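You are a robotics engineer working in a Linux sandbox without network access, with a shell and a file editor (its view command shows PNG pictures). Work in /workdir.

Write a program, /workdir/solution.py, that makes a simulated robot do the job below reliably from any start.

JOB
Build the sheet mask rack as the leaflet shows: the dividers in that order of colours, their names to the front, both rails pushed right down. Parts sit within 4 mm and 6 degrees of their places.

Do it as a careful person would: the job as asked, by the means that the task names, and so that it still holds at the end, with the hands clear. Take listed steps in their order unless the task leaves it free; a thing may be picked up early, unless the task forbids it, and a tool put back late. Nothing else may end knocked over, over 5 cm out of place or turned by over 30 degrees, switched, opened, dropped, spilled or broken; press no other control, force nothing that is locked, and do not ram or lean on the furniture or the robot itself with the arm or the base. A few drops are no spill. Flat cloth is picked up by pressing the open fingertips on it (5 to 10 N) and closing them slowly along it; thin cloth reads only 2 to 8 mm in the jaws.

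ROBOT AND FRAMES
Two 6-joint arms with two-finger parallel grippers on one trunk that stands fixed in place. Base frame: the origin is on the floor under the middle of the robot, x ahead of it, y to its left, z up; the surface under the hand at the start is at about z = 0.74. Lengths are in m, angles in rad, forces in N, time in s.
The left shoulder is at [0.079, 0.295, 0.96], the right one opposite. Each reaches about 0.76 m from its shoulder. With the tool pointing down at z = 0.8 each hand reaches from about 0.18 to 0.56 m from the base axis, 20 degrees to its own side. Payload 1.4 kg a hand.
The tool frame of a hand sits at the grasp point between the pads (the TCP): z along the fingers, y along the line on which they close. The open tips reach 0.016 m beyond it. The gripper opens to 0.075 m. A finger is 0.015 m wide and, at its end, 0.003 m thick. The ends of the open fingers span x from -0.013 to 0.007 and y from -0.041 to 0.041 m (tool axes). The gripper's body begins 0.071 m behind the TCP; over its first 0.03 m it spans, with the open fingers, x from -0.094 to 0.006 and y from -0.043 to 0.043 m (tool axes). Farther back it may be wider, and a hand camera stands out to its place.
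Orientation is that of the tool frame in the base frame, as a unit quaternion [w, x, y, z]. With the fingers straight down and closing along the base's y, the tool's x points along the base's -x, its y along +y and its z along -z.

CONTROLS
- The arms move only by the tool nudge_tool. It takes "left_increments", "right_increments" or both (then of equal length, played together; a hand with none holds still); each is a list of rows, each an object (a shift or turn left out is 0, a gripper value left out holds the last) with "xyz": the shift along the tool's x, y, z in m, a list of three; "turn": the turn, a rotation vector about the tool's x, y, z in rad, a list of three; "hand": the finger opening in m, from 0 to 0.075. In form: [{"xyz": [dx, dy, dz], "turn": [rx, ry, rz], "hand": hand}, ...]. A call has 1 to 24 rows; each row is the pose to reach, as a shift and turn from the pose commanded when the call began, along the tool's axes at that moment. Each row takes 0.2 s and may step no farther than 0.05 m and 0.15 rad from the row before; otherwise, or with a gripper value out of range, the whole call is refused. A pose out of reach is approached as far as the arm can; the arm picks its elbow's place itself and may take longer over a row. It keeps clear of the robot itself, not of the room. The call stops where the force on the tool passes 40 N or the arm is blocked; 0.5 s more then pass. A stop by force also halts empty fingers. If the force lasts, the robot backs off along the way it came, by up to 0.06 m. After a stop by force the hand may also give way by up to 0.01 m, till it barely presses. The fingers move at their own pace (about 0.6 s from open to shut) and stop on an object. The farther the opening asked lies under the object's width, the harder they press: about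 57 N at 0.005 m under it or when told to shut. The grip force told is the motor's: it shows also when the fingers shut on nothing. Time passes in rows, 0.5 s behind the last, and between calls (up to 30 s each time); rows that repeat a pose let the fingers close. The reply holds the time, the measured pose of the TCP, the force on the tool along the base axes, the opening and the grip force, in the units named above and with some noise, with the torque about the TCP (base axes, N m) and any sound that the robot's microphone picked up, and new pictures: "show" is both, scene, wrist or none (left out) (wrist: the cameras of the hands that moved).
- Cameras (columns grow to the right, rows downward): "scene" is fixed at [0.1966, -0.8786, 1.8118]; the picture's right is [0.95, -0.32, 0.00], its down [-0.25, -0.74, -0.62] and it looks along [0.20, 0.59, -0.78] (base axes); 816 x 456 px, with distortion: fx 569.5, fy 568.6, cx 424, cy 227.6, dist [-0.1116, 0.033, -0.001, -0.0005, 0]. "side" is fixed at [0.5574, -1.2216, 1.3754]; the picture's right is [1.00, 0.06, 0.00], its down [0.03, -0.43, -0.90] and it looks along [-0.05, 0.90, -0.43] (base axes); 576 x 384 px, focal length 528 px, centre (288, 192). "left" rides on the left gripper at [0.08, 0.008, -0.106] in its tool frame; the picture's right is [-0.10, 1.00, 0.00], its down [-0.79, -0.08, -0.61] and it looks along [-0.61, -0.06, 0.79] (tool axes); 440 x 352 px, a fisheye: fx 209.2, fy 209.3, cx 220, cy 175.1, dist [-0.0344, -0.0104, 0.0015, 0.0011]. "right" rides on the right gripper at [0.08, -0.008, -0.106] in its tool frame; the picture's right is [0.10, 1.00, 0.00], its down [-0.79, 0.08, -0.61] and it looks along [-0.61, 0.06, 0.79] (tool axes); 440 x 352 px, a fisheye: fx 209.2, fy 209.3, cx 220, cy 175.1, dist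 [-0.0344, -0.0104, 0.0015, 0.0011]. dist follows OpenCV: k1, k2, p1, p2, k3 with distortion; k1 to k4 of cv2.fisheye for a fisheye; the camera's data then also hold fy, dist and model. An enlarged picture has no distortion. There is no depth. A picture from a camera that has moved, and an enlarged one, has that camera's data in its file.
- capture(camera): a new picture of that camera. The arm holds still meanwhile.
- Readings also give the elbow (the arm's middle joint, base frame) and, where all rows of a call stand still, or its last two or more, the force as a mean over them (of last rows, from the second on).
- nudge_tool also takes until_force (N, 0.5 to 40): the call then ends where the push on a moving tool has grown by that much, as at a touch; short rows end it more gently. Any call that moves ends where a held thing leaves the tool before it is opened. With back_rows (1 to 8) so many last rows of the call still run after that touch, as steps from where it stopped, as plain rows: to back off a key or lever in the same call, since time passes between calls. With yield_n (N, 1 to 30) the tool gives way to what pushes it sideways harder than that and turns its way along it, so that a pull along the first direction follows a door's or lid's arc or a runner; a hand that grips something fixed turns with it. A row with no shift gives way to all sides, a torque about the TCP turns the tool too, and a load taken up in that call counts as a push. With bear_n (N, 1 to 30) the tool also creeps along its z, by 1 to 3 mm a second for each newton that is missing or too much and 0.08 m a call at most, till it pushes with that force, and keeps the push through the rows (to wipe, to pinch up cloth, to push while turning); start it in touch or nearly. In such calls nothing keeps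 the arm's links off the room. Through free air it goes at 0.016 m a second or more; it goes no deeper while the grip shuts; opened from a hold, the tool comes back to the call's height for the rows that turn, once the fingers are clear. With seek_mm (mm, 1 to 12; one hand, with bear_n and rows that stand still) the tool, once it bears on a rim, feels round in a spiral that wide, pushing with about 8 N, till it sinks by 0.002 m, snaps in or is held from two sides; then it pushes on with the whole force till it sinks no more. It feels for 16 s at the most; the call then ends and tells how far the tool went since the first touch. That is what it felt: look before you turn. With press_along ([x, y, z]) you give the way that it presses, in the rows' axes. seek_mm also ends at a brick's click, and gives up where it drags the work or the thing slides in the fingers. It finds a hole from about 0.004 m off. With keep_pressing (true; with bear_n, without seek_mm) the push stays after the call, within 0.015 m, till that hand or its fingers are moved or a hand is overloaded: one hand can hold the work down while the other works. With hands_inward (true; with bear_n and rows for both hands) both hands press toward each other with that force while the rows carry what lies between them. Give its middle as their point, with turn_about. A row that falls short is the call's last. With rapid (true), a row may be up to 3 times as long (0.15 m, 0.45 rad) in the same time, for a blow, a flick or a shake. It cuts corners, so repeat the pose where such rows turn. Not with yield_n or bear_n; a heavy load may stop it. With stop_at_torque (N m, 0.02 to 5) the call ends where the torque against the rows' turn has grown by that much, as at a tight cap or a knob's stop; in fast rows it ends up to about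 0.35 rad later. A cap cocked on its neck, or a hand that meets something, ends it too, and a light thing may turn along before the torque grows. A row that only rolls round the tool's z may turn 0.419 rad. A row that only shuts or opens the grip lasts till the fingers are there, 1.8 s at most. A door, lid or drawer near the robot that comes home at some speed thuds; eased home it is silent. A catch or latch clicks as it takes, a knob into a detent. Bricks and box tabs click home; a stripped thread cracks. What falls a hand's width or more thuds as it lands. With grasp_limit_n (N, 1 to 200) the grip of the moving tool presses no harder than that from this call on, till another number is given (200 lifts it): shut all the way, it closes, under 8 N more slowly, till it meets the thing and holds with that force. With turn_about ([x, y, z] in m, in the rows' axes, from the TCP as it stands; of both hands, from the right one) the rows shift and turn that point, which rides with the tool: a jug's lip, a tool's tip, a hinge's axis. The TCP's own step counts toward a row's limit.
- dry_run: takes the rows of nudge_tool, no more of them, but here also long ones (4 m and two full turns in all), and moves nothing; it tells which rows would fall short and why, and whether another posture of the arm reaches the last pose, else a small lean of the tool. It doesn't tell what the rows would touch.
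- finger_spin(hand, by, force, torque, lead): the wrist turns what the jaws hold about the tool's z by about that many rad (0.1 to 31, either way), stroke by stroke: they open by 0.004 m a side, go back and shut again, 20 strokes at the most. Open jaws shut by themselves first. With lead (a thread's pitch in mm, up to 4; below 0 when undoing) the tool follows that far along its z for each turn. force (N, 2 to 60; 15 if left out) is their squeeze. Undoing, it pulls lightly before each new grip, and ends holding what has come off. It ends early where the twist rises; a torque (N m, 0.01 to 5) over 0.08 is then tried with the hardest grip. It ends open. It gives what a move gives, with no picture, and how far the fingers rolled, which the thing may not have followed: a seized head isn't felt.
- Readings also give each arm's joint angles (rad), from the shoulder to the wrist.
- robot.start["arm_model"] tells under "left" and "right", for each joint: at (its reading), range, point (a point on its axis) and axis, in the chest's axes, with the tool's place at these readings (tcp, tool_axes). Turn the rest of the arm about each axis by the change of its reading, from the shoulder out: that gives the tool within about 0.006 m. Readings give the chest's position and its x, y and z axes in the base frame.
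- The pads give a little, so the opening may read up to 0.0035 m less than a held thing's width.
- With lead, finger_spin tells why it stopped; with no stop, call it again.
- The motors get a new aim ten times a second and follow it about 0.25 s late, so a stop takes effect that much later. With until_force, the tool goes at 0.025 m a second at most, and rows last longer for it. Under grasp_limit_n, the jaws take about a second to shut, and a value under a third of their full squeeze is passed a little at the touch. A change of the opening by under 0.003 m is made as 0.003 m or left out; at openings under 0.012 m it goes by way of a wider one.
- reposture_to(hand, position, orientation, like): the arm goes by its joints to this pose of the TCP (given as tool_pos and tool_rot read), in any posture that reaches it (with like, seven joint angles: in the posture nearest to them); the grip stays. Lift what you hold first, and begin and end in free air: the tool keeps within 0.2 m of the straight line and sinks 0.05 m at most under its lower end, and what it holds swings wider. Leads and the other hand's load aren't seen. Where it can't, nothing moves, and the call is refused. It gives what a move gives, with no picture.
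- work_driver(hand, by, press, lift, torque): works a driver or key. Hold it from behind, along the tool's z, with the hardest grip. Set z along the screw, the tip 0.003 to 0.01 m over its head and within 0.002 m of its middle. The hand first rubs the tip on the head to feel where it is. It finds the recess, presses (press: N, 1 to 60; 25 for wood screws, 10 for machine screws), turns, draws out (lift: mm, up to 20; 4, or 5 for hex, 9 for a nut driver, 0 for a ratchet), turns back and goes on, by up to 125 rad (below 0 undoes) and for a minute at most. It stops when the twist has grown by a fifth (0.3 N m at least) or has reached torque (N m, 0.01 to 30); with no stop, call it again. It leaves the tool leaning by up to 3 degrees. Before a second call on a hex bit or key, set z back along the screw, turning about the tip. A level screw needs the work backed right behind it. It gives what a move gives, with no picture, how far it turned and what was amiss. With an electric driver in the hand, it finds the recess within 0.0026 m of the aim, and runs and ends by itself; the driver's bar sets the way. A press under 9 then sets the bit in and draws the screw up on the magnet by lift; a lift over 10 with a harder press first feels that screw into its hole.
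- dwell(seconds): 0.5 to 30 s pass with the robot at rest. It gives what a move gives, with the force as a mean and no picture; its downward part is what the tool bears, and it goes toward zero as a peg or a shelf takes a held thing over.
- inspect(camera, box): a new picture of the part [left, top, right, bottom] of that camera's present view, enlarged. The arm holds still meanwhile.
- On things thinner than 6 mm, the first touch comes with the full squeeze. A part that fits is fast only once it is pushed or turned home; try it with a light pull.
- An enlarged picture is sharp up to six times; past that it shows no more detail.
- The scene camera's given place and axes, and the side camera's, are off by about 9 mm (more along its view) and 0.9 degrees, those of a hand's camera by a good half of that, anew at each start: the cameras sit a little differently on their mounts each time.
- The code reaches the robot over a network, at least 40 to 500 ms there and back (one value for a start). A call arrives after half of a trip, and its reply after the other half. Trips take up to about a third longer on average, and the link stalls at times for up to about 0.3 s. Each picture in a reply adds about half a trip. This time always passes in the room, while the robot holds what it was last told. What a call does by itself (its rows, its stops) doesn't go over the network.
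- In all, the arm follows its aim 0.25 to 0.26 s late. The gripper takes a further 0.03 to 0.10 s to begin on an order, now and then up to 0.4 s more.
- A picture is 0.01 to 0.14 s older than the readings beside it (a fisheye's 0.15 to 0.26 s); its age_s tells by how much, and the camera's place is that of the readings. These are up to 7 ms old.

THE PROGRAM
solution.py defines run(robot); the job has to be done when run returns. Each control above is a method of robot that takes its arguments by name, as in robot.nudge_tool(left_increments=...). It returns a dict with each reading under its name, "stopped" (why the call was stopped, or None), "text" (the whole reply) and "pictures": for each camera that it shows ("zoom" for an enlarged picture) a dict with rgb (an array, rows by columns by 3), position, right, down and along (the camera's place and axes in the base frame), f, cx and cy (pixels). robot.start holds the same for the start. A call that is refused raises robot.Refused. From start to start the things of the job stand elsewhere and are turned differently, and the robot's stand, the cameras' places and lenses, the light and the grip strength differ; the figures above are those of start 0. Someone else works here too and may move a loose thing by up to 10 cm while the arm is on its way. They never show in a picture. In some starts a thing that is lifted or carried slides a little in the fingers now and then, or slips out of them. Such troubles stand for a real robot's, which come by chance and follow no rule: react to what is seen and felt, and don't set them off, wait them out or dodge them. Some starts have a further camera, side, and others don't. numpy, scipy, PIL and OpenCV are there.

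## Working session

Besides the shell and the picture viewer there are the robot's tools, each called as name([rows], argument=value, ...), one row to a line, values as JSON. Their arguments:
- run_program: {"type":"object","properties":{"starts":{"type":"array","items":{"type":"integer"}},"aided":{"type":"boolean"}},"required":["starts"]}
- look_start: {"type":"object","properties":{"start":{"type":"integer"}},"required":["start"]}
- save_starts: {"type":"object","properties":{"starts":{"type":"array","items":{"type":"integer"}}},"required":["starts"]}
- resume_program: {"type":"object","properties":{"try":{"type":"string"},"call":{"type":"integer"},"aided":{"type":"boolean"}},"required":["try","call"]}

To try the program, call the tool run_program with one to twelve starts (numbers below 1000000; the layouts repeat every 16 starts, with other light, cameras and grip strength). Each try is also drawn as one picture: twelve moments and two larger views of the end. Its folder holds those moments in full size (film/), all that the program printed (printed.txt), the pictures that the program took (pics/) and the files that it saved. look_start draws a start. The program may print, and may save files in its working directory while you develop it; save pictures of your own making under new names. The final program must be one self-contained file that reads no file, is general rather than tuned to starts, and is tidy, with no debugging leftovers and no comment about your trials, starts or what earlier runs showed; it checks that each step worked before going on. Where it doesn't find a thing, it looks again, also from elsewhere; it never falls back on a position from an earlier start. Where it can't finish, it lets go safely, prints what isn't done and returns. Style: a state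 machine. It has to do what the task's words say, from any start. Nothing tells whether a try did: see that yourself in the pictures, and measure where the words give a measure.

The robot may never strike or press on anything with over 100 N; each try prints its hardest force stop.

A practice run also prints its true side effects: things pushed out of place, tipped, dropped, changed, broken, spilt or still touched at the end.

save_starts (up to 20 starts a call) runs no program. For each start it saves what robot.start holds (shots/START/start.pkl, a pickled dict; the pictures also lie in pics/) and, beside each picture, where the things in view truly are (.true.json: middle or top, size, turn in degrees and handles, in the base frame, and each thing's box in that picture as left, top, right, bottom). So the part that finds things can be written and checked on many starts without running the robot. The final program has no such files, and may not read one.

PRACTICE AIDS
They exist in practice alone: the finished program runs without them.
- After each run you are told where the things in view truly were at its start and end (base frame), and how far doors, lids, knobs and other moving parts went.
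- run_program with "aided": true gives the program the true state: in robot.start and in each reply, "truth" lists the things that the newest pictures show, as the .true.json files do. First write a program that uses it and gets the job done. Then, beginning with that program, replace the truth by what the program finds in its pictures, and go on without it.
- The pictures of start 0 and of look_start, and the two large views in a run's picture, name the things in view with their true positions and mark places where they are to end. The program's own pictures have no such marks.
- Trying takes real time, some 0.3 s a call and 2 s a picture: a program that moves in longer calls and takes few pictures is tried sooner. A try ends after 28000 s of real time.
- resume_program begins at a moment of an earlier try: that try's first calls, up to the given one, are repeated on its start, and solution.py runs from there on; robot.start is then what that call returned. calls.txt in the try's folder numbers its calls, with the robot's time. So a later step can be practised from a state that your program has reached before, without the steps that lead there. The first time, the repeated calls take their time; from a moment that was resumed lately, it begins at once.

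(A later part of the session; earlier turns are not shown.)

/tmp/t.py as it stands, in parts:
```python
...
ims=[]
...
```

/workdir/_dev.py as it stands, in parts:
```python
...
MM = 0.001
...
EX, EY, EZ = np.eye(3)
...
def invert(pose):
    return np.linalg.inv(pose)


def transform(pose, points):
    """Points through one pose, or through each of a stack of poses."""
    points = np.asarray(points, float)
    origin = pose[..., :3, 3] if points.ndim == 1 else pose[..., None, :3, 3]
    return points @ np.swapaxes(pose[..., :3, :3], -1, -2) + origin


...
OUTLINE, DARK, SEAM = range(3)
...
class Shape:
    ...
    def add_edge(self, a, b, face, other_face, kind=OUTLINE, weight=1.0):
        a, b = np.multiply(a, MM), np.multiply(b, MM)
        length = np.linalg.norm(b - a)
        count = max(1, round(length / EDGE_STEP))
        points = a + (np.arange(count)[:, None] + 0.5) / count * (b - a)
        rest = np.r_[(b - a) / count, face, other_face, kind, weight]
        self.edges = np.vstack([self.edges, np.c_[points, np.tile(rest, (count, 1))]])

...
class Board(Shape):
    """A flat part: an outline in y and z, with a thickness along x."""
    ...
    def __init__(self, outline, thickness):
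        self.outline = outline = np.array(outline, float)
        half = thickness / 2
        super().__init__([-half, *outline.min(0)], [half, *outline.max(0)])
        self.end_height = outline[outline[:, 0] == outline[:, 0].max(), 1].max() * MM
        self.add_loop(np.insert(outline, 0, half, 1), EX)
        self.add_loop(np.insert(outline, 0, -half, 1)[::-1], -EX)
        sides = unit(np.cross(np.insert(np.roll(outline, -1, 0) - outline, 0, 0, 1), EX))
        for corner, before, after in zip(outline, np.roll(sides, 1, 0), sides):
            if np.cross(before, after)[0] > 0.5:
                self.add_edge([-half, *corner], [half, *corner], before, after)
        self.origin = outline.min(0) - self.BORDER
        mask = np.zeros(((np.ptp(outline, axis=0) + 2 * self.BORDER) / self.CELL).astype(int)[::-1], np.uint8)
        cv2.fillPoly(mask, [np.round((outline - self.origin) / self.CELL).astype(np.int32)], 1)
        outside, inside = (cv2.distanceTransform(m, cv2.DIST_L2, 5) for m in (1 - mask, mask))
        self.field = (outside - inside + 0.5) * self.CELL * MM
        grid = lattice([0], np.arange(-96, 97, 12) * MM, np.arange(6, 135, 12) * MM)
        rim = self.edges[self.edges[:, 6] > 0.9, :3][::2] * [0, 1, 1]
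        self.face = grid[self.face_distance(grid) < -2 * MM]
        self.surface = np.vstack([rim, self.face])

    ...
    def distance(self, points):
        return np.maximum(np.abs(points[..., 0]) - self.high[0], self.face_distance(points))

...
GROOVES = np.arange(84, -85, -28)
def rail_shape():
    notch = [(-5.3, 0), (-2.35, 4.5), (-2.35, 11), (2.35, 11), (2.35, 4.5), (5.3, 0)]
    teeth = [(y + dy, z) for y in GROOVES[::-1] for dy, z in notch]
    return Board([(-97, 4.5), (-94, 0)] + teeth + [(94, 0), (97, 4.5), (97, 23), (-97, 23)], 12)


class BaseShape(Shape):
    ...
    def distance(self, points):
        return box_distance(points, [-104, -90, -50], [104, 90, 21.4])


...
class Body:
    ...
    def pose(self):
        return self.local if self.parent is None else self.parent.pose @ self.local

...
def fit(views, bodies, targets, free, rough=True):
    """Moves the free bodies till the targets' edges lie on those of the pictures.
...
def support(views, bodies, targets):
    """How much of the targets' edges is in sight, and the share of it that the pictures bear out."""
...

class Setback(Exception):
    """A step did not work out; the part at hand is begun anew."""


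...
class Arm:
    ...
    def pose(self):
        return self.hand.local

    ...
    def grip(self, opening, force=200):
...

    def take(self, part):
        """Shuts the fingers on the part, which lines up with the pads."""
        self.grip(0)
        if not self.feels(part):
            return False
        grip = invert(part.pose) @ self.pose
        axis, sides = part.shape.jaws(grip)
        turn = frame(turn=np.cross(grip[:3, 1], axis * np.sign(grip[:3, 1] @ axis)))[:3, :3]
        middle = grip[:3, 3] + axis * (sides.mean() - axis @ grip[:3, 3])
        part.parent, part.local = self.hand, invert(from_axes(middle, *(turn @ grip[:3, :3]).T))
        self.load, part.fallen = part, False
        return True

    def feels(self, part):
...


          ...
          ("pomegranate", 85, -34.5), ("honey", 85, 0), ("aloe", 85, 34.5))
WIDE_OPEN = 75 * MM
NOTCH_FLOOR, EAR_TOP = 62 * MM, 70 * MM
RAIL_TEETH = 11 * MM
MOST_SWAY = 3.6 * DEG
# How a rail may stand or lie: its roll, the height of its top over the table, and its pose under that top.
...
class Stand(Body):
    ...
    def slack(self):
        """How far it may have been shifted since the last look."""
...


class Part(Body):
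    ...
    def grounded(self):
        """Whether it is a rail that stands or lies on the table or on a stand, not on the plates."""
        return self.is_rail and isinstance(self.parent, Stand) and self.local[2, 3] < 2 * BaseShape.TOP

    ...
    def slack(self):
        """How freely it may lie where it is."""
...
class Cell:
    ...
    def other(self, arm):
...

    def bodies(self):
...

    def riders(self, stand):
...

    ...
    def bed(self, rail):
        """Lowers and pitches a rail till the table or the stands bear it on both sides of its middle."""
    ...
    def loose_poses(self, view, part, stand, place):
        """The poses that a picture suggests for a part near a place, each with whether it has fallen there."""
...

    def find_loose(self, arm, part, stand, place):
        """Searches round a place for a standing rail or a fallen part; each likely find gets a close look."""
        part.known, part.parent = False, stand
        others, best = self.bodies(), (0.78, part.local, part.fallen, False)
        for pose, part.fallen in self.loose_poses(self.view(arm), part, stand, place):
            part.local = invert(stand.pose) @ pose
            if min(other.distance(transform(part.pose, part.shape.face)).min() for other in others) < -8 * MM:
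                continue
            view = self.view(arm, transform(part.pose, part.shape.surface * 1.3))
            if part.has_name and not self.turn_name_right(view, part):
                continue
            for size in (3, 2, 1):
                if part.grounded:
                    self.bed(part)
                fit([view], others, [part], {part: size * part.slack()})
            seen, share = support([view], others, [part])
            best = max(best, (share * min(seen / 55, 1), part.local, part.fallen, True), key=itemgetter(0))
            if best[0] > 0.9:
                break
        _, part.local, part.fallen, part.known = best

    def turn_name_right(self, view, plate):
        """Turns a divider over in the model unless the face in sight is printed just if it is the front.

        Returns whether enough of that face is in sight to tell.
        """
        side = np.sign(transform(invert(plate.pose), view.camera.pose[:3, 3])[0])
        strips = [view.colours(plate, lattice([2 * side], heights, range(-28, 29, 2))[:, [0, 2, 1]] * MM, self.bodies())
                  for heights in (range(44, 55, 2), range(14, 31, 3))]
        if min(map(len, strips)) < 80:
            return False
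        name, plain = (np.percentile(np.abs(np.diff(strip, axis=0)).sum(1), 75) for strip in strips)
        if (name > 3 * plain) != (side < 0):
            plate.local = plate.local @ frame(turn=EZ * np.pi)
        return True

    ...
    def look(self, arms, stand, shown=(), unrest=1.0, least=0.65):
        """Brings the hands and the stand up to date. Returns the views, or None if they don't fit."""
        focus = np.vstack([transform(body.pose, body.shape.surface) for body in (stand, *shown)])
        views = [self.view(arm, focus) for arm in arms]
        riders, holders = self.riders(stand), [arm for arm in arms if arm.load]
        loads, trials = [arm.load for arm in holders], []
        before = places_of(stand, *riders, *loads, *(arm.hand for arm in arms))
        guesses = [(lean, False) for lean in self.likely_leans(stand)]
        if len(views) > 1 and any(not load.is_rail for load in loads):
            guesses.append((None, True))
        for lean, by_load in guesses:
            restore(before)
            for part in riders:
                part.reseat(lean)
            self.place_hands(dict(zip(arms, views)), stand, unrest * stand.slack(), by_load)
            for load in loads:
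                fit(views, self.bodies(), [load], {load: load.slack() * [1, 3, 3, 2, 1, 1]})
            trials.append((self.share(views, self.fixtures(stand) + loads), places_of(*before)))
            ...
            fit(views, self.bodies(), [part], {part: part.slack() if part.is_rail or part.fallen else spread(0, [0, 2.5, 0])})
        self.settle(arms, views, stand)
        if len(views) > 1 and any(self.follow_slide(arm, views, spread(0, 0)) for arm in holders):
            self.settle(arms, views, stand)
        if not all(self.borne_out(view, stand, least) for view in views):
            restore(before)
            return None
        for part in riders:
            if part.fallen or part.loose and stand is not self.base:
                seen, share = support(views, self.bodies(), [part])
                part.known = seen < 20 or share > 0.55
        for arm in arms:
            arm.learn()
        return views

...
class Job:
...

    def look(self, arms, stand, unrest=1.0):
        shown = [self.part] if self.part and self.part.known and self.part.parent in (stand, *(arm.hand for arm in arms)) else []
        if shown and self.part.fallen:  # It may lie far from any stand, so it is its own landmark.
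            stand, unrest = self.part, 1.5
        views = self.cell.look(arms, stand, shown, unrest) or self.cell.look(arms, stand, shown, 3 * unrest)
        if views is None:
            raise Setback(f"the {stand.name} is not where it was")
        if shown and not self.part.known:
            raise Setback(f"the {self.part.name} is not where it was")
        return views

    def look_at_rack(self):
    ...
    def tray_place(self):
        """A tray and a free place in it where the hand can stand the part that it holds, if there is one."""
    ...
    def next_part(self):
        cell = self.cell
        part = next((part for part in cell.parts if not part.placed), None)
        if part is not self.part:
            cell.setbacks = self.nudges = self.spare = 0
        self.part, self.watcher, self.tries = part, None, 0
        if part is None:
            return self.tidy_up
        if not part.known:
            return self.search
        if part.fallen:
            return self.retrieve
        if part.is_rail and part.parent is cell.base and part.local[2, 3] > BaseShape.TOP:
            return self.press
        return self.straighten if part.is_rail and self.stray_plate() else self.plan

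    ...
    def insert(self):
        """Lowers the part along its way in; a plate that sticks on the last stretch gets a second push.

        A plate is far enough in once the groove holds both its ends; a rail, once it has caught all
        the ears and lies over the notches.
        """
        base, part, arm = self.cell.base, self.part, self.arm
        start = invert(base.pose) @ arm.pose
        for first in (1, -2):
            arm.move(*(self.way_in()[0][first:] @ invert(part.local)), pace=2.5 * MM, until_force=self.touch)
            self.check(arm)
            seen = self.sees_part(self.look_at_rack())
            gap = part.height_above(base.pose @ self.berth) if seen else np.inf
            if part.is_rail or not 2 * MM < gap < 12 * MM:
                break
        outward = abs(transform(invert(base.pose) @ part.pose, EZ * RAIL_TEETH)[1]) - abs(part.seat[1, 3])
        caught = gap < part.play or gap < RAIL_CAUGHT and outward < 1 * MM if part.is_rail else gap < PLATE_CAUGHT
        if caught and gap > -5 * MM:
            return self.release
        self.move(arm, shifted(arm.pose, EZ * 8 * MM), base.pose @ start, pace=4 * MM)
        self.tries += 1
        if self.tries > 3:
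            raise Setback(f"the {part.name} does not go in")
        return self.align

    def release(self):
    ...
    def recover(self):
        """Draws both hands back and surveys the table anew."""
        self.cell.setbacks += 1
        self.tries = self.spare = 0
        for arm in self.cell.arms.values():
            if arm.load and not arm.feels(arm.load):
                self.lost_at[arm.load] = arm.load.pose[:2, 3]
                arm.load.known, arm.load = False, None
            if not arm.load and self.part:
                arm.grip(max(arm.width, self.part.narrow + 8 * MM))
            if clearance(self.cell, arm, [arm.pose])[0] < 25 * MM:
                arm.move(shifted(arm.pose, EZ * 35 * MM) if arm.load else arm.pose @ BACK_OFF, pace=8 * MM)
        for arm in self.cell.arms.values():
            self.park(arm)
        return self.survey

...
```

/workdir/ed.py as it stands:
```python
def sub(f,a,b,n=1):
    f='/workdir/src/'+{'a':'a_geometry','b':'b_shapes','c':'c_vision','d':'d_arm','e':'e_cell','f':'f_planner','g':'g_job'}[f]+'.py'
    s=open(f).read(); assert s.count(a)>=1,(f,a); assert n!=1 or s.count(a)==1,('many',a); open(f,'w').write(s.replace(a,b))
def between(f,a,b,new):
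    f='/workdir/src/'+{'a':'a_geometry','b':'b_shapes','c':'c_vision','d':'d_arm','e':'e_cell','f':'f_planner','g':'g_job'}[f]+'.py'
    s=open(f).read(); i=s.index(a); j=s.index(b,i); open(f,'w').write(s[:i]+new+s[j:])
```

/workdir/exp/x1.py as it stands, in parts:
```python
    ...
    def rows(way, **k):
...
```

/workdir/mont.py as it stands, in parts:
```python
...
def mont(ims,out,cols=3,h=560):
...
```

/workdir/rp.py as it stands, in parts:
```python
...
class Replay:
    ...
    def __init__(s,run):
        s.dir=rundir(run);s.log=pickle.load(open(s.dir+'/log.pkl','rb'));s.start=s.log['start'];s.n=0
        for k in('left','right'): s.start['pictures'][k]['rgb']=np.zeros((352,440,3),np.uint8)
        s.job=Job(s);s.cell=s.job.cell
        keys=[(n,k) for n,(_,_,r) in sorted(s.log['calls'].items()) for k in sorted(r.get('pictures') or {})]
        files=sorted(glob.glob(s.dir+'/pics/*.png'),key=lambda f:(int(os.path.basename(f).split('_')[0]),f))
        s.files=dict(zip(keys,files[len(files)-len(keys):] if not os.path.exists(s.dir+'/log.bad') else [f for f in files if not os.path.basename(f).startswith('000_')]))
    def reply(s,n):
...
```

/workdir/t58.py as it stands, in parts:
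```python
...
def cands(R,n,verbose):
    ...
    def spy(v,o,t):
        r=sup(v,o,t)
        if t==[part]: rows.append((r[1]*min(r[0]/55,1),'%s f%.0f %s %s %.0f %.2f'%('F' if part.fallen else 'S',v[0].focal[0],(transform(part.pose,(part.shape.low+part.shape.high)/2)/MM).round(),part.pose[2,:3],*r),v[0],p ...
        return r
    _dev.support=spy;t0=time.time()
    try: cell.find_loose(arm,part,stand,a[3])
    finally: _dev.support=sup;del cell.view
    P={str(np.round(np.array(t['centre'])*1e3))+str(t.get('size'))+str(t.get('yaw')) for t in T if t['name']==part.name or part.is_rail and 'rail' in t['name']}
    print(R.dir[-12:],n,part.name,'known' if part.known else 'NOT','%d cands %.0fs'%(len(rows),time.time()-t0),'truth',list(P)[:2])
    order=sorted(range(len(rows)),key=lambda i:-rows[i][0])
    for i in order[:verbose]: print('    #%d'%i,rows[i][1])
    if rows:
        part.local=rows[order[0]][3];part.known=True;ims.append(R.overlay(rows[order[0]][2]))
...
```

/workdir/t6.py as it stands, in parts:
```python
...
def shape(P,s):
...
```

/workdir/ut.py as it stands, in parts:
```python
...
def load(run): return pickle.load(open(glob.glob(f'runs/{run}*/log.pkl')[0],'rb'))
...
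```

View /workdir/v/a.png

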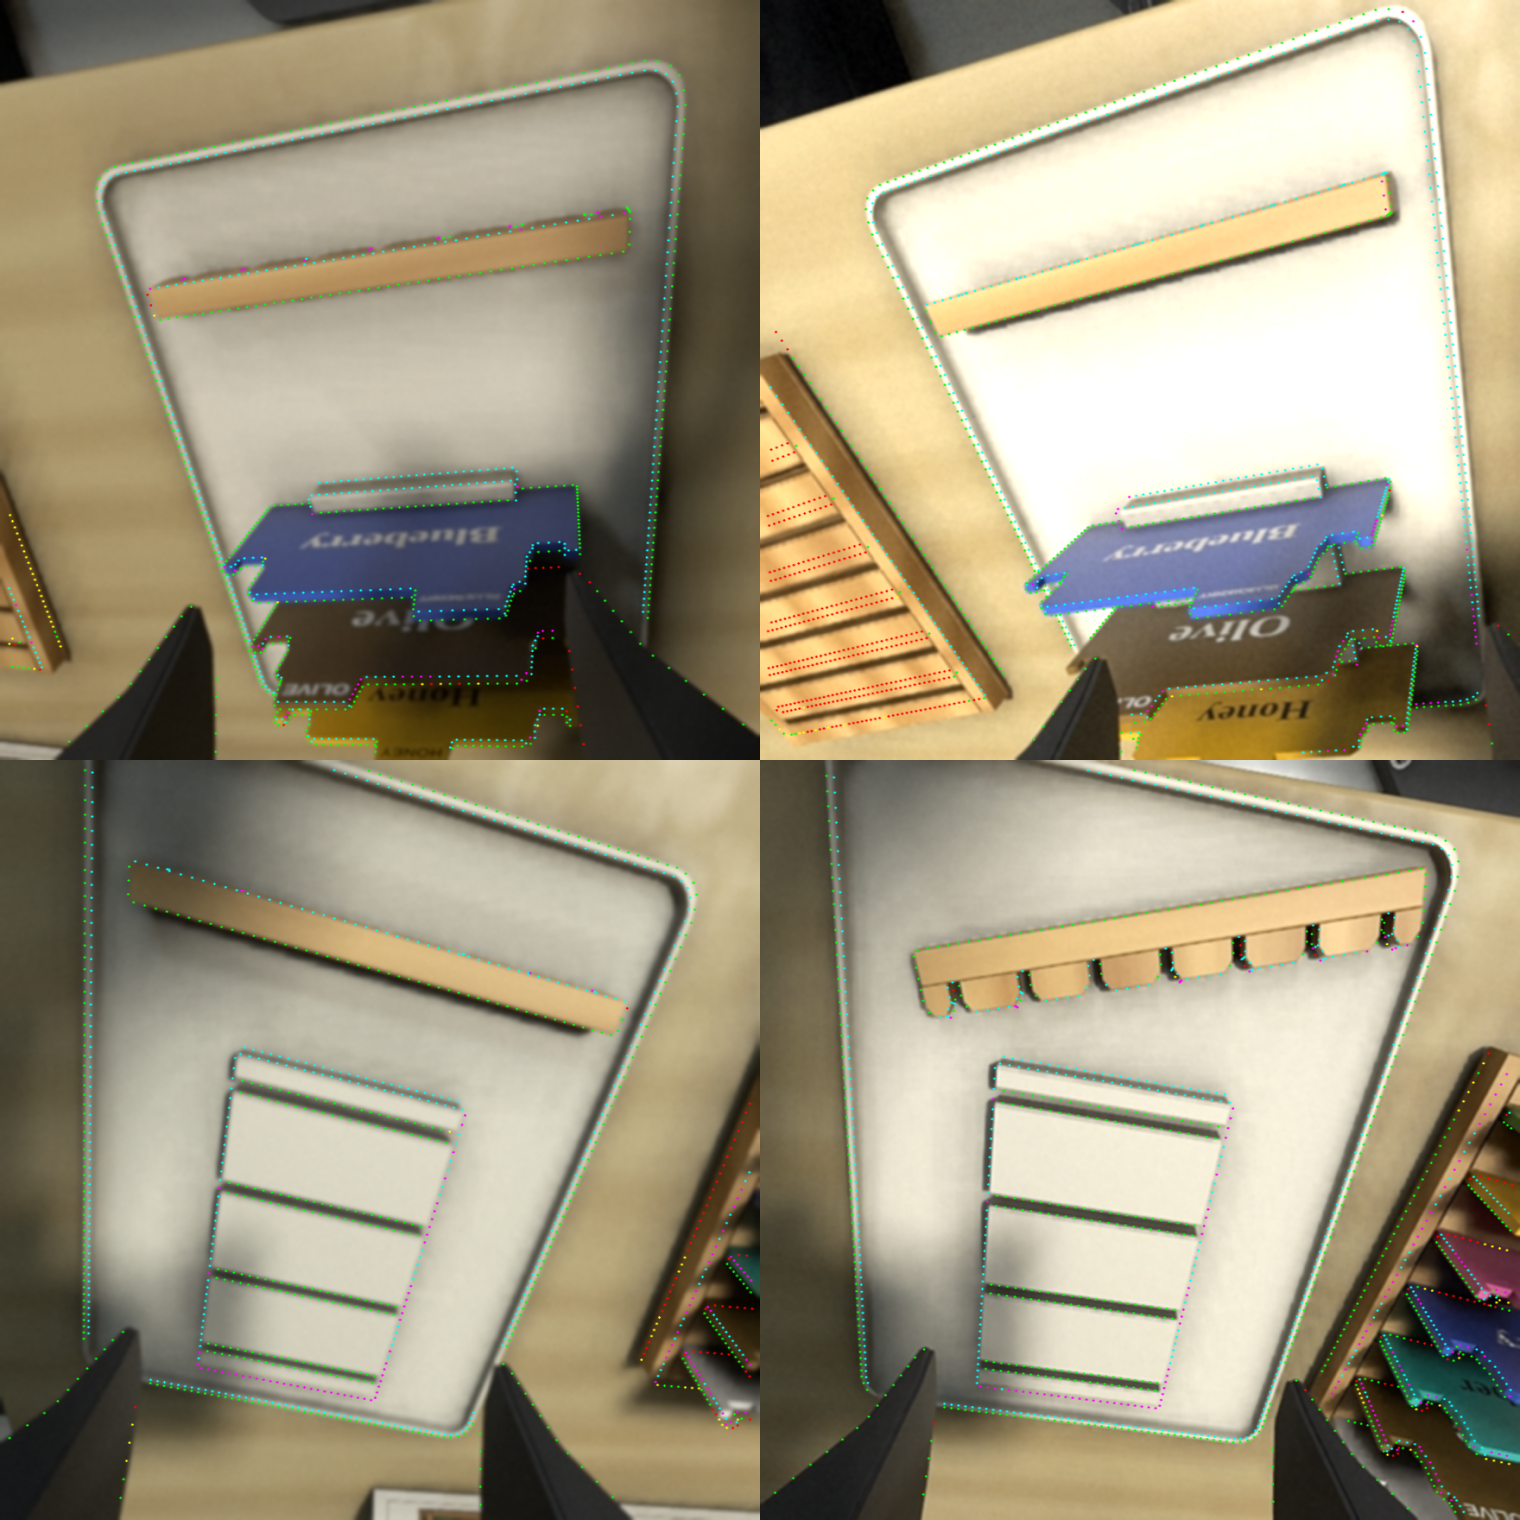

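```bash
cd /workdir && python3 - <<'E'
from ed import *
sub('b',"if np.cross(before, after)[0] > 0.5:","if np.cross(before, after)[0] > 0.9:")
E
(python3 t58.py 038_start100 038_start108 038_start109 038_start106 038_start111 -2 > /tmp/a.txt 2>&1 &  python3 t58.py 038_start103:10:36:466:532:757:695 025_start71 -2 > /tmp/b.txt 2>&1; wait); cat /tmp/a.txt /tmp/b.txt | sed 's/truth.*//' | cut -c1-200
```

```text
038_start100 9 right rail known 1 cands 1s 
    #0 S f390 [ 393. -418.  755.] [0.01 0.   1.  ] 119 0.95
038_start100 35 left rail known 1 cands 1s 
    #0 S f415 [362. 159. 756.] [ 0.02 -0.    1.  ] 77 0.91
038_start108 9 right rail known 1 cands 1s 
    #0 S f385 [ 398. -441.  755.] [0. 0. 1.] 119 0.93
038_start108 35 left rail known 1 cands 1s 
    #0 S f425 [346. 103. 756.] [ 0.02 -0.    1.  ] 72 0.97
038_start109 12 right rail known 1 cands 1s 
    #0 S f387 [ 252. -397.  755.] [ 0. -0.  1.] 104 0.98
038_start109 43 left rail known 1 cands 1s 
    #0 S f377 [254. 197. 755.] [0.01 0.   1.  ] 74 0.96
038_start106 9 right rail known 1 cands 1s 
    #0 S f386 [ 344. -436.  755.] [-0.  0.  1.] 74 0.94
038_start106 35 left rail known 1 cands 1s 
    #0 S f386 [311. 180. 755.] [-0.01  0.    1.  ] 69 0.95
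038_start106 426 right rail known 1 cands 1s 
    #0 S f403 [ 355. -434.  755.] [ 0.01 -0.    1.  ] 74 0.95
038_start111 9 right rail known 1 cands 1s 
    #0 S f426 [ 389. -401.  755.] [ 0.01 -0.    1.  ] 120 0.96
038_start111 35 left rail known 1 cands 1s 
    #0 S f418 [384. 138. 755.] [0.01 0.   1.  ] 119 0.95
038_start111 518 left rail known 1 cands 1s 
    #0 S f440 [409. 152. 756.] [0.04 0.   1.  ] 75 0.94
038_start111 619 right rail known 1 cands 1s 
    #0 S f417 [ 341. -398.  755.] [ 0. -0.  1.] 75 0.95
038_start111 666 right rail known 4 cands 4s 
    #3 F f421 [ 342. -383.  750.] [-1.   0.  -0.1] 129 0.94
    #2 S f421 [ 346. -379.  755.] [-0.01  0.    1.  ] 75 0.84
038_start103 10 right rail known 1 cands 1s 
    #0 S f392 [ 401. -462.  755.] [0.01 0.   1.  ] 115 0.93
038_start103 36 left rail known 1 cands 1s 
    #0 S f396 [371. 131. 755.] [-0.01  0.    1.  ] 120 0.94
038_start103 466 left rail known 8 cands 5s 
    #7 F f606 [322. 135. 762.] [-0.13 -0.07 -0.99] 59 0.94
    #6 F f606 [347. 135. 761.] [-0.09 -0.05 -0.99] 51 0.93
038_start103 532 left rail NOT 18 cands 10s 
    #5 F f209 [292. 230. 746.] [-1.   -0.    0.04] 48 0.61
    #1 S f209 [293. 119. 761.] [-0.01 -0.1   0.99] 35 0.76
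038_start103 757 right rail known 5 cands 5s 
    #4 F f481 [ 492. -245.  773.] [-0.23  0.   -0.97] 94 0.90
    #2 S f481 [ 480. -243.  752.] [-0.02  0.    1.  ] 113 0.82
038_start103 695 right rail NOT 14 cands 10s 
    #12 F f484 [ 385. -160.  773.] [-0.04 -0.   -1.  ] 127 0.64
    #4 F f484 [ 385. -154.  773.] [-0.04  0.   -1.  ] 127 0.63
```

```bash
cd /workdir && python3 - <<'E'
from ed import *
between('e','    def find_loose','    def turn_name_right','''    def find_loose(self, arm, part, stand, place):
        """Searches round a place for a standing rail or a fallen part; each likely find gets a close look.

        The find with the most matched edges wins, less for each that is unmatched and for lying far off.
        """
        untouched, part.known, part.parent = part.parent is None, False, stand
        others, best = self.bodies(), (0, part.local, part.fallen, False)
        for pose, part.fallen in self.loose_poses(self.view(arm), part, stand, place):
            part.local = invert(stand.pose) @ pose
            if min(other.distance(transform(part.pose, part.shape.face)).min() for other in others) < -8 * MM:
                continue
            view = self.view(arm, transform(part.pose, part.shape.surface * 1.3))
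            if part.has_name and not self.turn_name_right(view, part):
                continue
            for size in (3, 2, 1):
                if part.grounded:
                    self.bed(part)
                fit([view], others, [part], {part: size * part.slack()})
            seen, share = support([view], others, [part])
            evidence = seen * (4 * share - 3) - 15 - (np.linalg.norm(part.pose[:2, 3] - place) / (30 * MM)) ** 2
            best = max(best, (evidence, part.local, part.fallen, True), key=itemgetter(0))
            if untouched and evidence > 25:
                break
        _, part.local, part.fallen, part.known = best

''')
sub('e',"self.local[2, 3] < 2 * BaseShape.TOP","self.local[2, 3] < NOTCH_FLOOR - RAIL_TEETH")
sub('e','''        riders, holders = self.riders(stand), [arm for arm in arms if arm.load]
        loads, trials = [arm.load for arm in holders], []
''','''        riders, holders = self.riders(stand), [arm for arm in arms if arm.load]
        loads, trials = [arm.load for arm in holders], []
        for part in riders:
            if part.grounded:
                self.bed(part)
''')
sub('e',"if part.fallen or part.loose and stand is not self.base:","if part.fallen or part.grounded:")
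sub('g',"if part.is_rail and part.parent is cell.base and part.local[2, 3] > BaseShape.TOP:","if part.is_rail and not part.grounded:")
between('g','    def look(self, arms, stand, unrest=1.0):','        if shown and not self.part.known:','''    def look(self, arms, stand, unrest=1.0):
        """A loose part can be its own landmark: a plate that may hide the stand, or a rail far from it."""
        part = self.part
        shown = [part] if part and part.known and part.parent in (stand, *(arm.hand for arm in arms)) else []
        marks = [(stand, unrest), (stand, 3 * unrest)]
        if shown and (part.fallen or part.grounded):
            marks.insert(2 * part.is_rail, (part, 1.5))
        views = next(filter(None, (self.cell.look(arms, mark, shown, size) for mark, size in marks)), None)
        if views is None:
            raise Setback(f"the {stand.name} is not where it was")
''')
sub('d','''        """Shuts the fingers on the part, which lines up with the pads."""
        self.grip(0)
        if not self.feels(part):
            return False
''','''        """Shuts the fingers on the part, which lines up with the pads. After a miss they open again."""
        opening = self.width
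        self.grip(0)
        if not self.feels(part):
            self.grip(min(opening, WIDE_OPEN))
            return False
''')
sub('e','WIDE_OPEN = 75 * MM\n','')
sub('d','''class Setback(Exception):''','''WIDE_OPEN = 75 * MM


class Setback(Exception):''')
sub('g','''                arm.load.known, arm.load = False, None
''','''                arm.load.known, arm.load = False, None
                arm.grip(min(arm.width + 8 * MM, WIDE_OPEN))
''')
sub('g','''        if self.tries > 3:
            raise Setback(f"the {part.name} does not go in")
        return self.align
''','''        if self.tries <= 3:
            return self.align
        if not self.tray_place():
            raise Setback(f"the {part.name} does not go in")
        self.cell.setbacks += 1
        return self.put_back
''')
s=open('t58.py').read().replace("r[1]*min(r[0]/55,1),'%s f","r[0]*(4*r[1]-3)-15-(np.linalg.norm(part.pose[:2,3]-a[3])/.03)**2,'%s f").replace("print('    #%d'%i,","print('    #%d %.0f'%(i,rows[i][0]),")
open('t58.py','w').write(s)
E
(python3 t58.py 038_start106:427 038_start111:519:620:667 038_start108  029_start84 029_start93 032_start96 -3 > /tmp/a.txt 2>&1 &  python3 t58.py 038_start103:466:532:552:572:757:695 -3 > /tmp/b.txt 2>&1; wait); cat /tmp/a.txt /tmp/b.txt | sed 's/truth.*//' | cut -c1-200
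```

```text
038_start106 427 right rail known 18 cands 9s 
    #17 65 F f403 [ 355. -438.  756.] [-0.05 -0.   -1.  ] 92 0.97
    #15 65 F f403 [ 355. -438.  756.] [-0.05 -0.   -1.  ] 92 0.97
    #6 59 F f403 [ 354. -439.  756.] [-0.05 -0.   -1.  ] 92 0.95
038_start111 519 left rail known 18 cands 10s 
    #5 86 F f440 [403. 147. 750.] [-1.   -0.    0.03] 115 0.97
    #12 86 F f440 [403. 147. 750.] [-1.   -0.    0.03] 115 0.97
    #3 86 F f440 [403. 147. 750.] [-1.   -0.    0.03] 115 0.97
038_start111 620 right rail known 18 cands 11s 
    #0 44 S f417 [ 341. -398.  755.] [ 0. -0.  1.] 75 0.95
    #10 44 S f417 [ 341. -398.  755.] [ 0. -0.  1.] 75 0.95
    #6 42 F f417 [ 342. -398.  756.] [-0.09 -0.   -1.  ] 65 0.97
038_start111 667 right rail known 18 cands 9s 
    #3 85 F f421 [ 342. -383.  750.] [-1.   0.  -0.1] 129 0.94
    #12 71 F f421 [ 343. -383.  750.] [-0.99 -0.   -0.14] 114 0.94
    #8 32 F f421 [ 338. -391.  756.] [-0.09 -0.   -1.  ] 65 0.93
038_start108 9 right rail known 1 cands 1s 
    #0 70 S f385 [ 398. -441.  755.] [0. 0. 1.] 119 0.93
038_start108 35 left rail known 1 cands 1s 
    #0 47 S f425 [346. 103. 756.] [ 0.02 -0.    1.  ] 72 0.97
/029_start84 9 right rail known 1 cands 1s 
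    #0 77 S f400 [ 393. -419.  755.] [0.01 0.   1.  ] 119 0.94
/029_start84 30 left rail known 1 cands 1s 
    #0 57 S f406 [360. 157. 756.] [ 0.01 -0.    1.  ] 93 0.94
/029_start84 469 right rail known 18 cands 10s 
    #6 64 F f434 [ 390. -418.  756.] [-0.12 -0.   -0.99] 93 0.97
    #15 60 F f434 [ 390. -418.  756.] [-0.12 -0.   -0.99] 93 0.96
    #0 38 S f434 [ 389. -416.  755.] [0. 0. 1.] 78 0.93
/029_start84 500 right rail known 18 cands 9s 
    #6 61 F f431 [ 392. -419.  756.] [-0.13 -0.   -0.99] 93 0.96
    #15 60 F f431 [ 392. -419.  756.] [-0.13 -0.   -0.99] 93 0.96
    #17 60 F f431 [ 392. -419.  756.] [-0.12 -0.   -0.99] 93 0.95
/029_start93 12 right rail known 1 cands 1s 
    #0 81 S f393 [ 250. -393.  755.] [-0. -0.  1.] 104 0.98
/029_start93 38 left rail known 1 cands 1s 
    #0 45 S f386 [247. 195. 755.] [ 0.01 -0.    1.  ] 73 0.96
/029_start93 400 right rail known 18 cands 9s 
    #9 78 S f386 [ 242. -381.  755.] [ 0. -0.  1.] 103 0.98
    #0 77 S f386 [ 242. -381.  755.] [ 0. -0.  1.] 103 0.97
    #6 66 F f386 [ 242. -384.  755.] [-0.02 -0.   -1.  ] 91 0.97
/032_start96 9 right rail known 2 cands 1s 
    #1 44 S f386 [ 348. -384.  755.] [-0. -0.  1.] 73 0.95
    #0 -113 S f436 [ 439. -235.  773.] [-0.06 -0.    1.  ] 113 0.61
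/032_start96 29 left rail known 1 cands 1s 
    #0 50 S f380 [337. 126. 755.] [0.01 0.   1.  ] 74 0.97
/032_start96 424 right rail known 18 cands 10s 
    #9 83 S f424 [ 349. -382.  755.] [0.01 0.   1.  ] 106 0.98
    #0 83 S f424 [ 349. -382.  755.] [0.01 0.   1.  ] 106 0.98
    #6 71 F f424 [ 349. -382.  756.] [-0.03 -0.   -1.  ] 94 0.98
038_start103 466 left rail known 18 cands 10s 
    #12 43 F f606 [348. 130. 761.] [-1.   -0.03 -0.04] 74 0.95
    #7 29 F f606 [322. 135. 762.] [-0.13 -0.07 -0.99] 59 0.94
    #1 27 S f606 [347. 137. 761.] [-0.01 -0.05  1.  ] 93 0.86
038_start103 532 left rail NOT 18 cands 10s 
    #6 -13 F f209 [291. 120. 761.] [ 0.1  -0.09 -0.99] 32 0.79
    #1 -16 S f209 [293. 119. 761.] [-0.01 -0.1   0.99] 35 0.76
    #5 -57 F f209 [292. 230. 746.] [-1.   -0.    0.04] 48 0.61
038_start103 552 left rail NOT 18 cands 11s 
    #17 -56 F f379 [284.  87. 759.] [-0.01 -0.08 -1.  ] 108 0.66
    #8 -73 F f379 [286.  88. 760.] [-0.15 -0.08 -0.98] 61 0.52
    #10 -83 S f379 [284.  85. 759.] [ 0.01 -0.08  1.  ] 115 0.61
038_start103 572 left rail known 18 cands 10s 
    #10 85 S f391 [ 407. -466.  755.] [0. 0. 1.] 126 0.97
    #9 85 S f391 [ 407. -466.  755.] [0. 0. 1.] 126 0.97
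    #1 85 S f391 [ 407. -466.  755.] [0. 0. 1.] 126 0.97
038_start103 757 right rail known 16 cands 11s 
    #5 36 F f481 [ 470. -244.  768.] [-0.24  0.14 -0.96] 94 0.90
    #4 35 F f481 [ 492. -245.  773.] [-0.23  0.   -0.97] 94 0.90
    #2 12 S f481 [ 480. -243.  752.] [-0.02  0.    1.  ] 113 0.82
038_start103 695 right rail NOT 14 cands 11s 
    #5 -22 S f484 [495. -76. 772.] [0. 0. 1.] 0 0.00
    #11 -22 F f484 [496. -75. 773.] [ 0.05  0.   -1.  ] 0 0.00
    #0 -22 S f484 [502. -75. 773.] [-0. -0.  1.] 0 0.00
```

```bash
cd /workdir && python3 - <<'E'
from ed import *
sub('b','''    return Board([(-97, 4.5), (-94, 0)] + teeth + [(94, 0), (97, 4.5), (97, 23), (-97, 23)], 12)
''','''    shape = Board([(-97, 4.5), (-94, 0)] + teeth + [(94, 0), (97, 4.5), (97, 23), (-97, 23)], 12)
    for y, side in itertools.product(GROOVES, (-1, 1)):
        shape.add_edge([-5, y + side * 2.35, 4.5], [5, y + side * 2.35, 4.5], -EZ, -side * EY, DARK)
    return shape
''')
E
(python3 t58.py 038_start106:427 038_start111:519:620:667  029_start84:470:501  -2 > /tmp/a.txt 2>&1 &  python3 t58.py 038_start103:466:757 029_start93:401 032_start96:425 -2 > /tmp/b.txt 2>&1; wait); cat /tmp/a.txt /tmp/b.txt | sed 's/truth.*//' | cut -c1-200; sed -n '/^ *17[0-9] t/,$p' runs/038_start102/trace.txt | cut -c1-150 | head -50
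```

```text
038_start106 427 right rail known 18 cands 10s 
    #11 44 S f403 [ 355. -434.  755.] [ 0.01 -0.    1.  ] 74 0.95
    #2 44 S f403 [ 355. -434.  755.] [ 0.01 -0.    1.  ] 74 0.95
038_start111 519 left rail known 18 cands 10s 
    #5 86 F f440 [403. 147. 750.] [-1.   -0.    0.03] 115 0.97
    #12 86 F f440 [403. 147. 750.] [-1.   -0.    0.03] 115 0.97
038_start111 620 right rail known 18 cands 10s 
    #0 44 S f417 [ 341. -398.  755.] [ 0. -0.  1.] 75 0.95
    #10 44 S f417 [ 341. -398.  755.] [ 0. -0.  1.] 75 0.95
038_start111 667 right rail known 18 cands 8s 
    #3 85 F f421 [ 342. -383.  750.] [-1.   0.  -0.1] 129 0.94
    #12 71 F f421 [ 343. -383.  750.] [-0.99 -0.   -0.14] 114 0.94
/029_start84 470 right rail known 18 cands 9s 
    #0 38 S f434 [ 389. -416.  755.] [0. 0. 1.] 78 0.93
    #9 17 S f434 [ 388. -404.  755.] [ 0.01 -0.    1.  ] 76 0.87
/029_start84 501 right rail known 18 cands 7s 
    #0 35 S f431 [ 391. -416.  755.] [0. 0. 1.] 75 0.92
    #1 21 S f431 [ 389. -405.  755.] [ 0.01 -0.    1.  ] 76 0.87
038_start103 466 left rail known 18 cands 11s 
    #12 43 F f606 [348. 130. 761.] [-1.   -0.03 -0.04] 74 0.95
    #1 27 S f606 [347. 137. 761.] [-0.01 -0.05  1.  ] 93 0.86
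038_start103 757 right rail known 16 cands 12s 
    #2 12 S f481 [ 480. -243.  752.] [-0.02  0.    1.  ] 113 0.82
    #7 5 S f481 [ 478. -243.  752.] [-0.03 -0.    1.  ] 115 0.81
/029_start93 401 right rail known 18 cands 9s 
    #9 78 S f386 [ 242. -381.  755.] [ 0. -0.  1.] 103 0.98
    #0 77 S f386 [ 242. -381.  755.] [ 0. -0.  1.] 103 0.97
/032_start96 425 right rail known 18 cands 7s 
    #9 83 S f424 [ 349. -382.  755.] [0.01 0.   1.  ] 106 0.98
    #0 83 S f424 [ 349. -382.  755.] [0.01 0.   1.  ] 106 0.98
171 t301 cpu88 NEXT_PART back plate right 
171 t301 cpu88 PLAN olive divider right 
171 t301 cpu89 PICK olive divider left y+30 z56 h-1 l-30
      175 look ok Ltray 1.4/0.1 Lhand 4.0/0.8 [l 478 0.92]
      177 look ok Ltray 1.8/0.2 Lhand 1.8/0.7 [l 432 0.93]
      179 look ok Ltray 0.0/0.0 Lhand 2.8/0.7 [l 421 0.92]
183 t326 cpu93 CARRY olive divider left y+30 z56 h-1 l-30
183 t326 cpu93 HAND_OVER olive divider left y+30 z56 h-1 l-30
   call 184 STOP stopped in row 6 (left hand): the held thing left the tool; the commanded pose i  
hand_over: the olive divider has slipped out
184 t329 cpu94 RECOVER olive divider left y+30 z56 h-1 l-30
190 t344 cpu94 SURVEY olive divider left y+30 z56 h-1 l-30
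      193 look ok base 1.3/0.2 Rhand 1.5/0.5 [r 603 0.95]
      195 look ok Rtray 1.5/0.0 Rhand 1.9/0.5 [r 522 0.96]
      196 take_stock - Rhand 0.8/0.2 [r 468 0.96]
      201 look ok base 1.2/0.1 Lhand 1.8/0.4 [l 552 0.93]
      203 look FAIL [l 419 0.61]
      208 find_loose FAIL at [583.68 152.77 744.  ] up [0. 0. 1.] [l 89 0.20]
      210 locate FAIL Ltray 11.5/0.1 [l 370 0.25]
      212 look ok Ltray 0.3/0.1 Lhand 7.6/1.0 [l 429 0.88]
      213 take_stock - Lhand 4.9/1.3 [l 388 0.92]
214 t392 cpu113 NEXT_PART olive divider left 
214 t392 cpu113 SEARCH olive divider left 
      216 look ok Ltray 1.2/0.2 Lhand 2.7/0.7 [l 396 0.81]
      221 find_loose FAIL at [527.37 160.96 744.  ] up [0. 0. 1.] [l 33 0.20]
      223 look ok Ltray 1.7/0.1 Lhand 3.6/0.2 [l 282 0.87]
      224 take_stock - Lhand 3.6/1.1 [l 283 0.88]
      227 look ok Rtray 0.8/0.0 Rhand 0.8/0.1 [r 533 0.97]
      232 find_loose FAIL at [ 475.13 -375.7   744.  ] up [0. 0. 1.] [r 45 0.47]
      234 look ok Rtray 3.0/0.2 Rhand 3.6/0.6 [r 378 0.94]
      235 take_stock - Rhand 1.6/0.9 [r 329 0.95]
      238 look ok Ltray 0.9/0.2 Lhand 6.8/0.4 [l 418 0.89]
      243 find_loose FAIL at [572.16 152.61 744.  ] up [0. 0. 1.] [l 7 0.20]
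      245 look ok Ltray 2.9/0.3 Lhand 7.6/0.3 [l 311 0.96]
      246 take_stock - Lhand 0.7/0.4 [l 286 0.96]
      249 look ok base 0.8/0.1 Rhand 1.2/0.4 [r 605 0.95]
      254 find_loose FAIL at [ 542.54 -113.4   744.  ] up [0. 0. 1.] [r 72 0.21]
      256 look ok base 1.4/0.0 Rhand 1.3/0.4 [r 515 0.98]
      257 take_stock - Rhand 0.9/0.3 [r 415 0.97]
      260 look ok Ltray 1.8/0.4 Lhand 4.1/0.1 [l 389 0.92]
      265 find_loose FAIL at [415.82 182.87 747.  ] up [-0.04 -0.    1.  ] [l 40 0.02]
      268 look ok Ltray 1.5/0.5 Lhand 5.5/1.6 [l 317 0.96]
      269 take_stock - Lhand 1.0/0.3 [l 283 0.97]
      273 look ok Rtray 0.6/0.4 Rhand 2.7/0.7 [r 461 0.95]
      278 find_loose FAIL at [ 478.64 -376.05  744.  ] up [0. 0. 1.] [r 18 0.46]
      280 look ok Rtray 2.3/0.1 Rhand 2.1/0.7 [r 411 0.97]
      281 take_stock - Rhand 0.7/0.3 [r 338 0.96]
      284 look ok Ltray 1.3/0.3 Lhand 8.3/0.7 [l 351 0.89]
      289 find_loose FAIL at [575.78 153.95 744.  ] up [0. 0. 1.] [l 10 0.52]
      291 look ok Ltray 1.6/0.4 Lhand 4.4/1.0 [l 329 0.93]
```

```bash
cd /workdir && python3 - <<'E'
from ed import *
sub('e',"(4 * share - 3) - 15 -","(4 * share - 3) - 27 -")
sub('e',"evidence > 25:","evidence > 10:")
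E
cat > t59.py <<'E'
from rp import *
R=Replay(sys.argv[1]);ims=[]
for n in map(int,sys.argv[2:]):
    p=list(R.reply(n)['pictures'].values())[0];im=np.clip(p['rgb'][:,:,::-1]*1.4,0,255).astype(np.uint8).copy();cv2.putText(im,str(n),(5,20),0,.7,(0,0,255),2);ims.append(im)
    print(n,[(t['name'],t['centre'],t.get('size'),t.get('yaw')) for t in R.log['calls'][n][2].get('truth') or [] if 'olive' in t['name']])
mont(ims,'/workdir/v/a.png',3,520)
E
python3 t59.py 038_start102 203 204 212 216 223 245
```

```text
203 [('olive divider', [0.533, 0.157, 0.795], [0.158, 0.004, 0.115], -101.0)]
204 [('olive divider', [0.533, 0.157, 0.795], [0.158, 0.004, 0.115], -101.0)]
212 [('olive divider', [0.533, 0.157, 0.795], [0.158, 0.004, 0.115], -101.0)]
216 [('olive divider', [0.533, 0.157, 0.795], [0.158, 0.004, 0.115], -101.0)]
223 [('olive divider', [0.533, 0.157, 0.795], [0.158, 0.004, 0.115], -101.0)]
245 [('olive divider', [0.533, 0.157, 0.795], [0.158, 0.004, 0.115], -101.0)]
```

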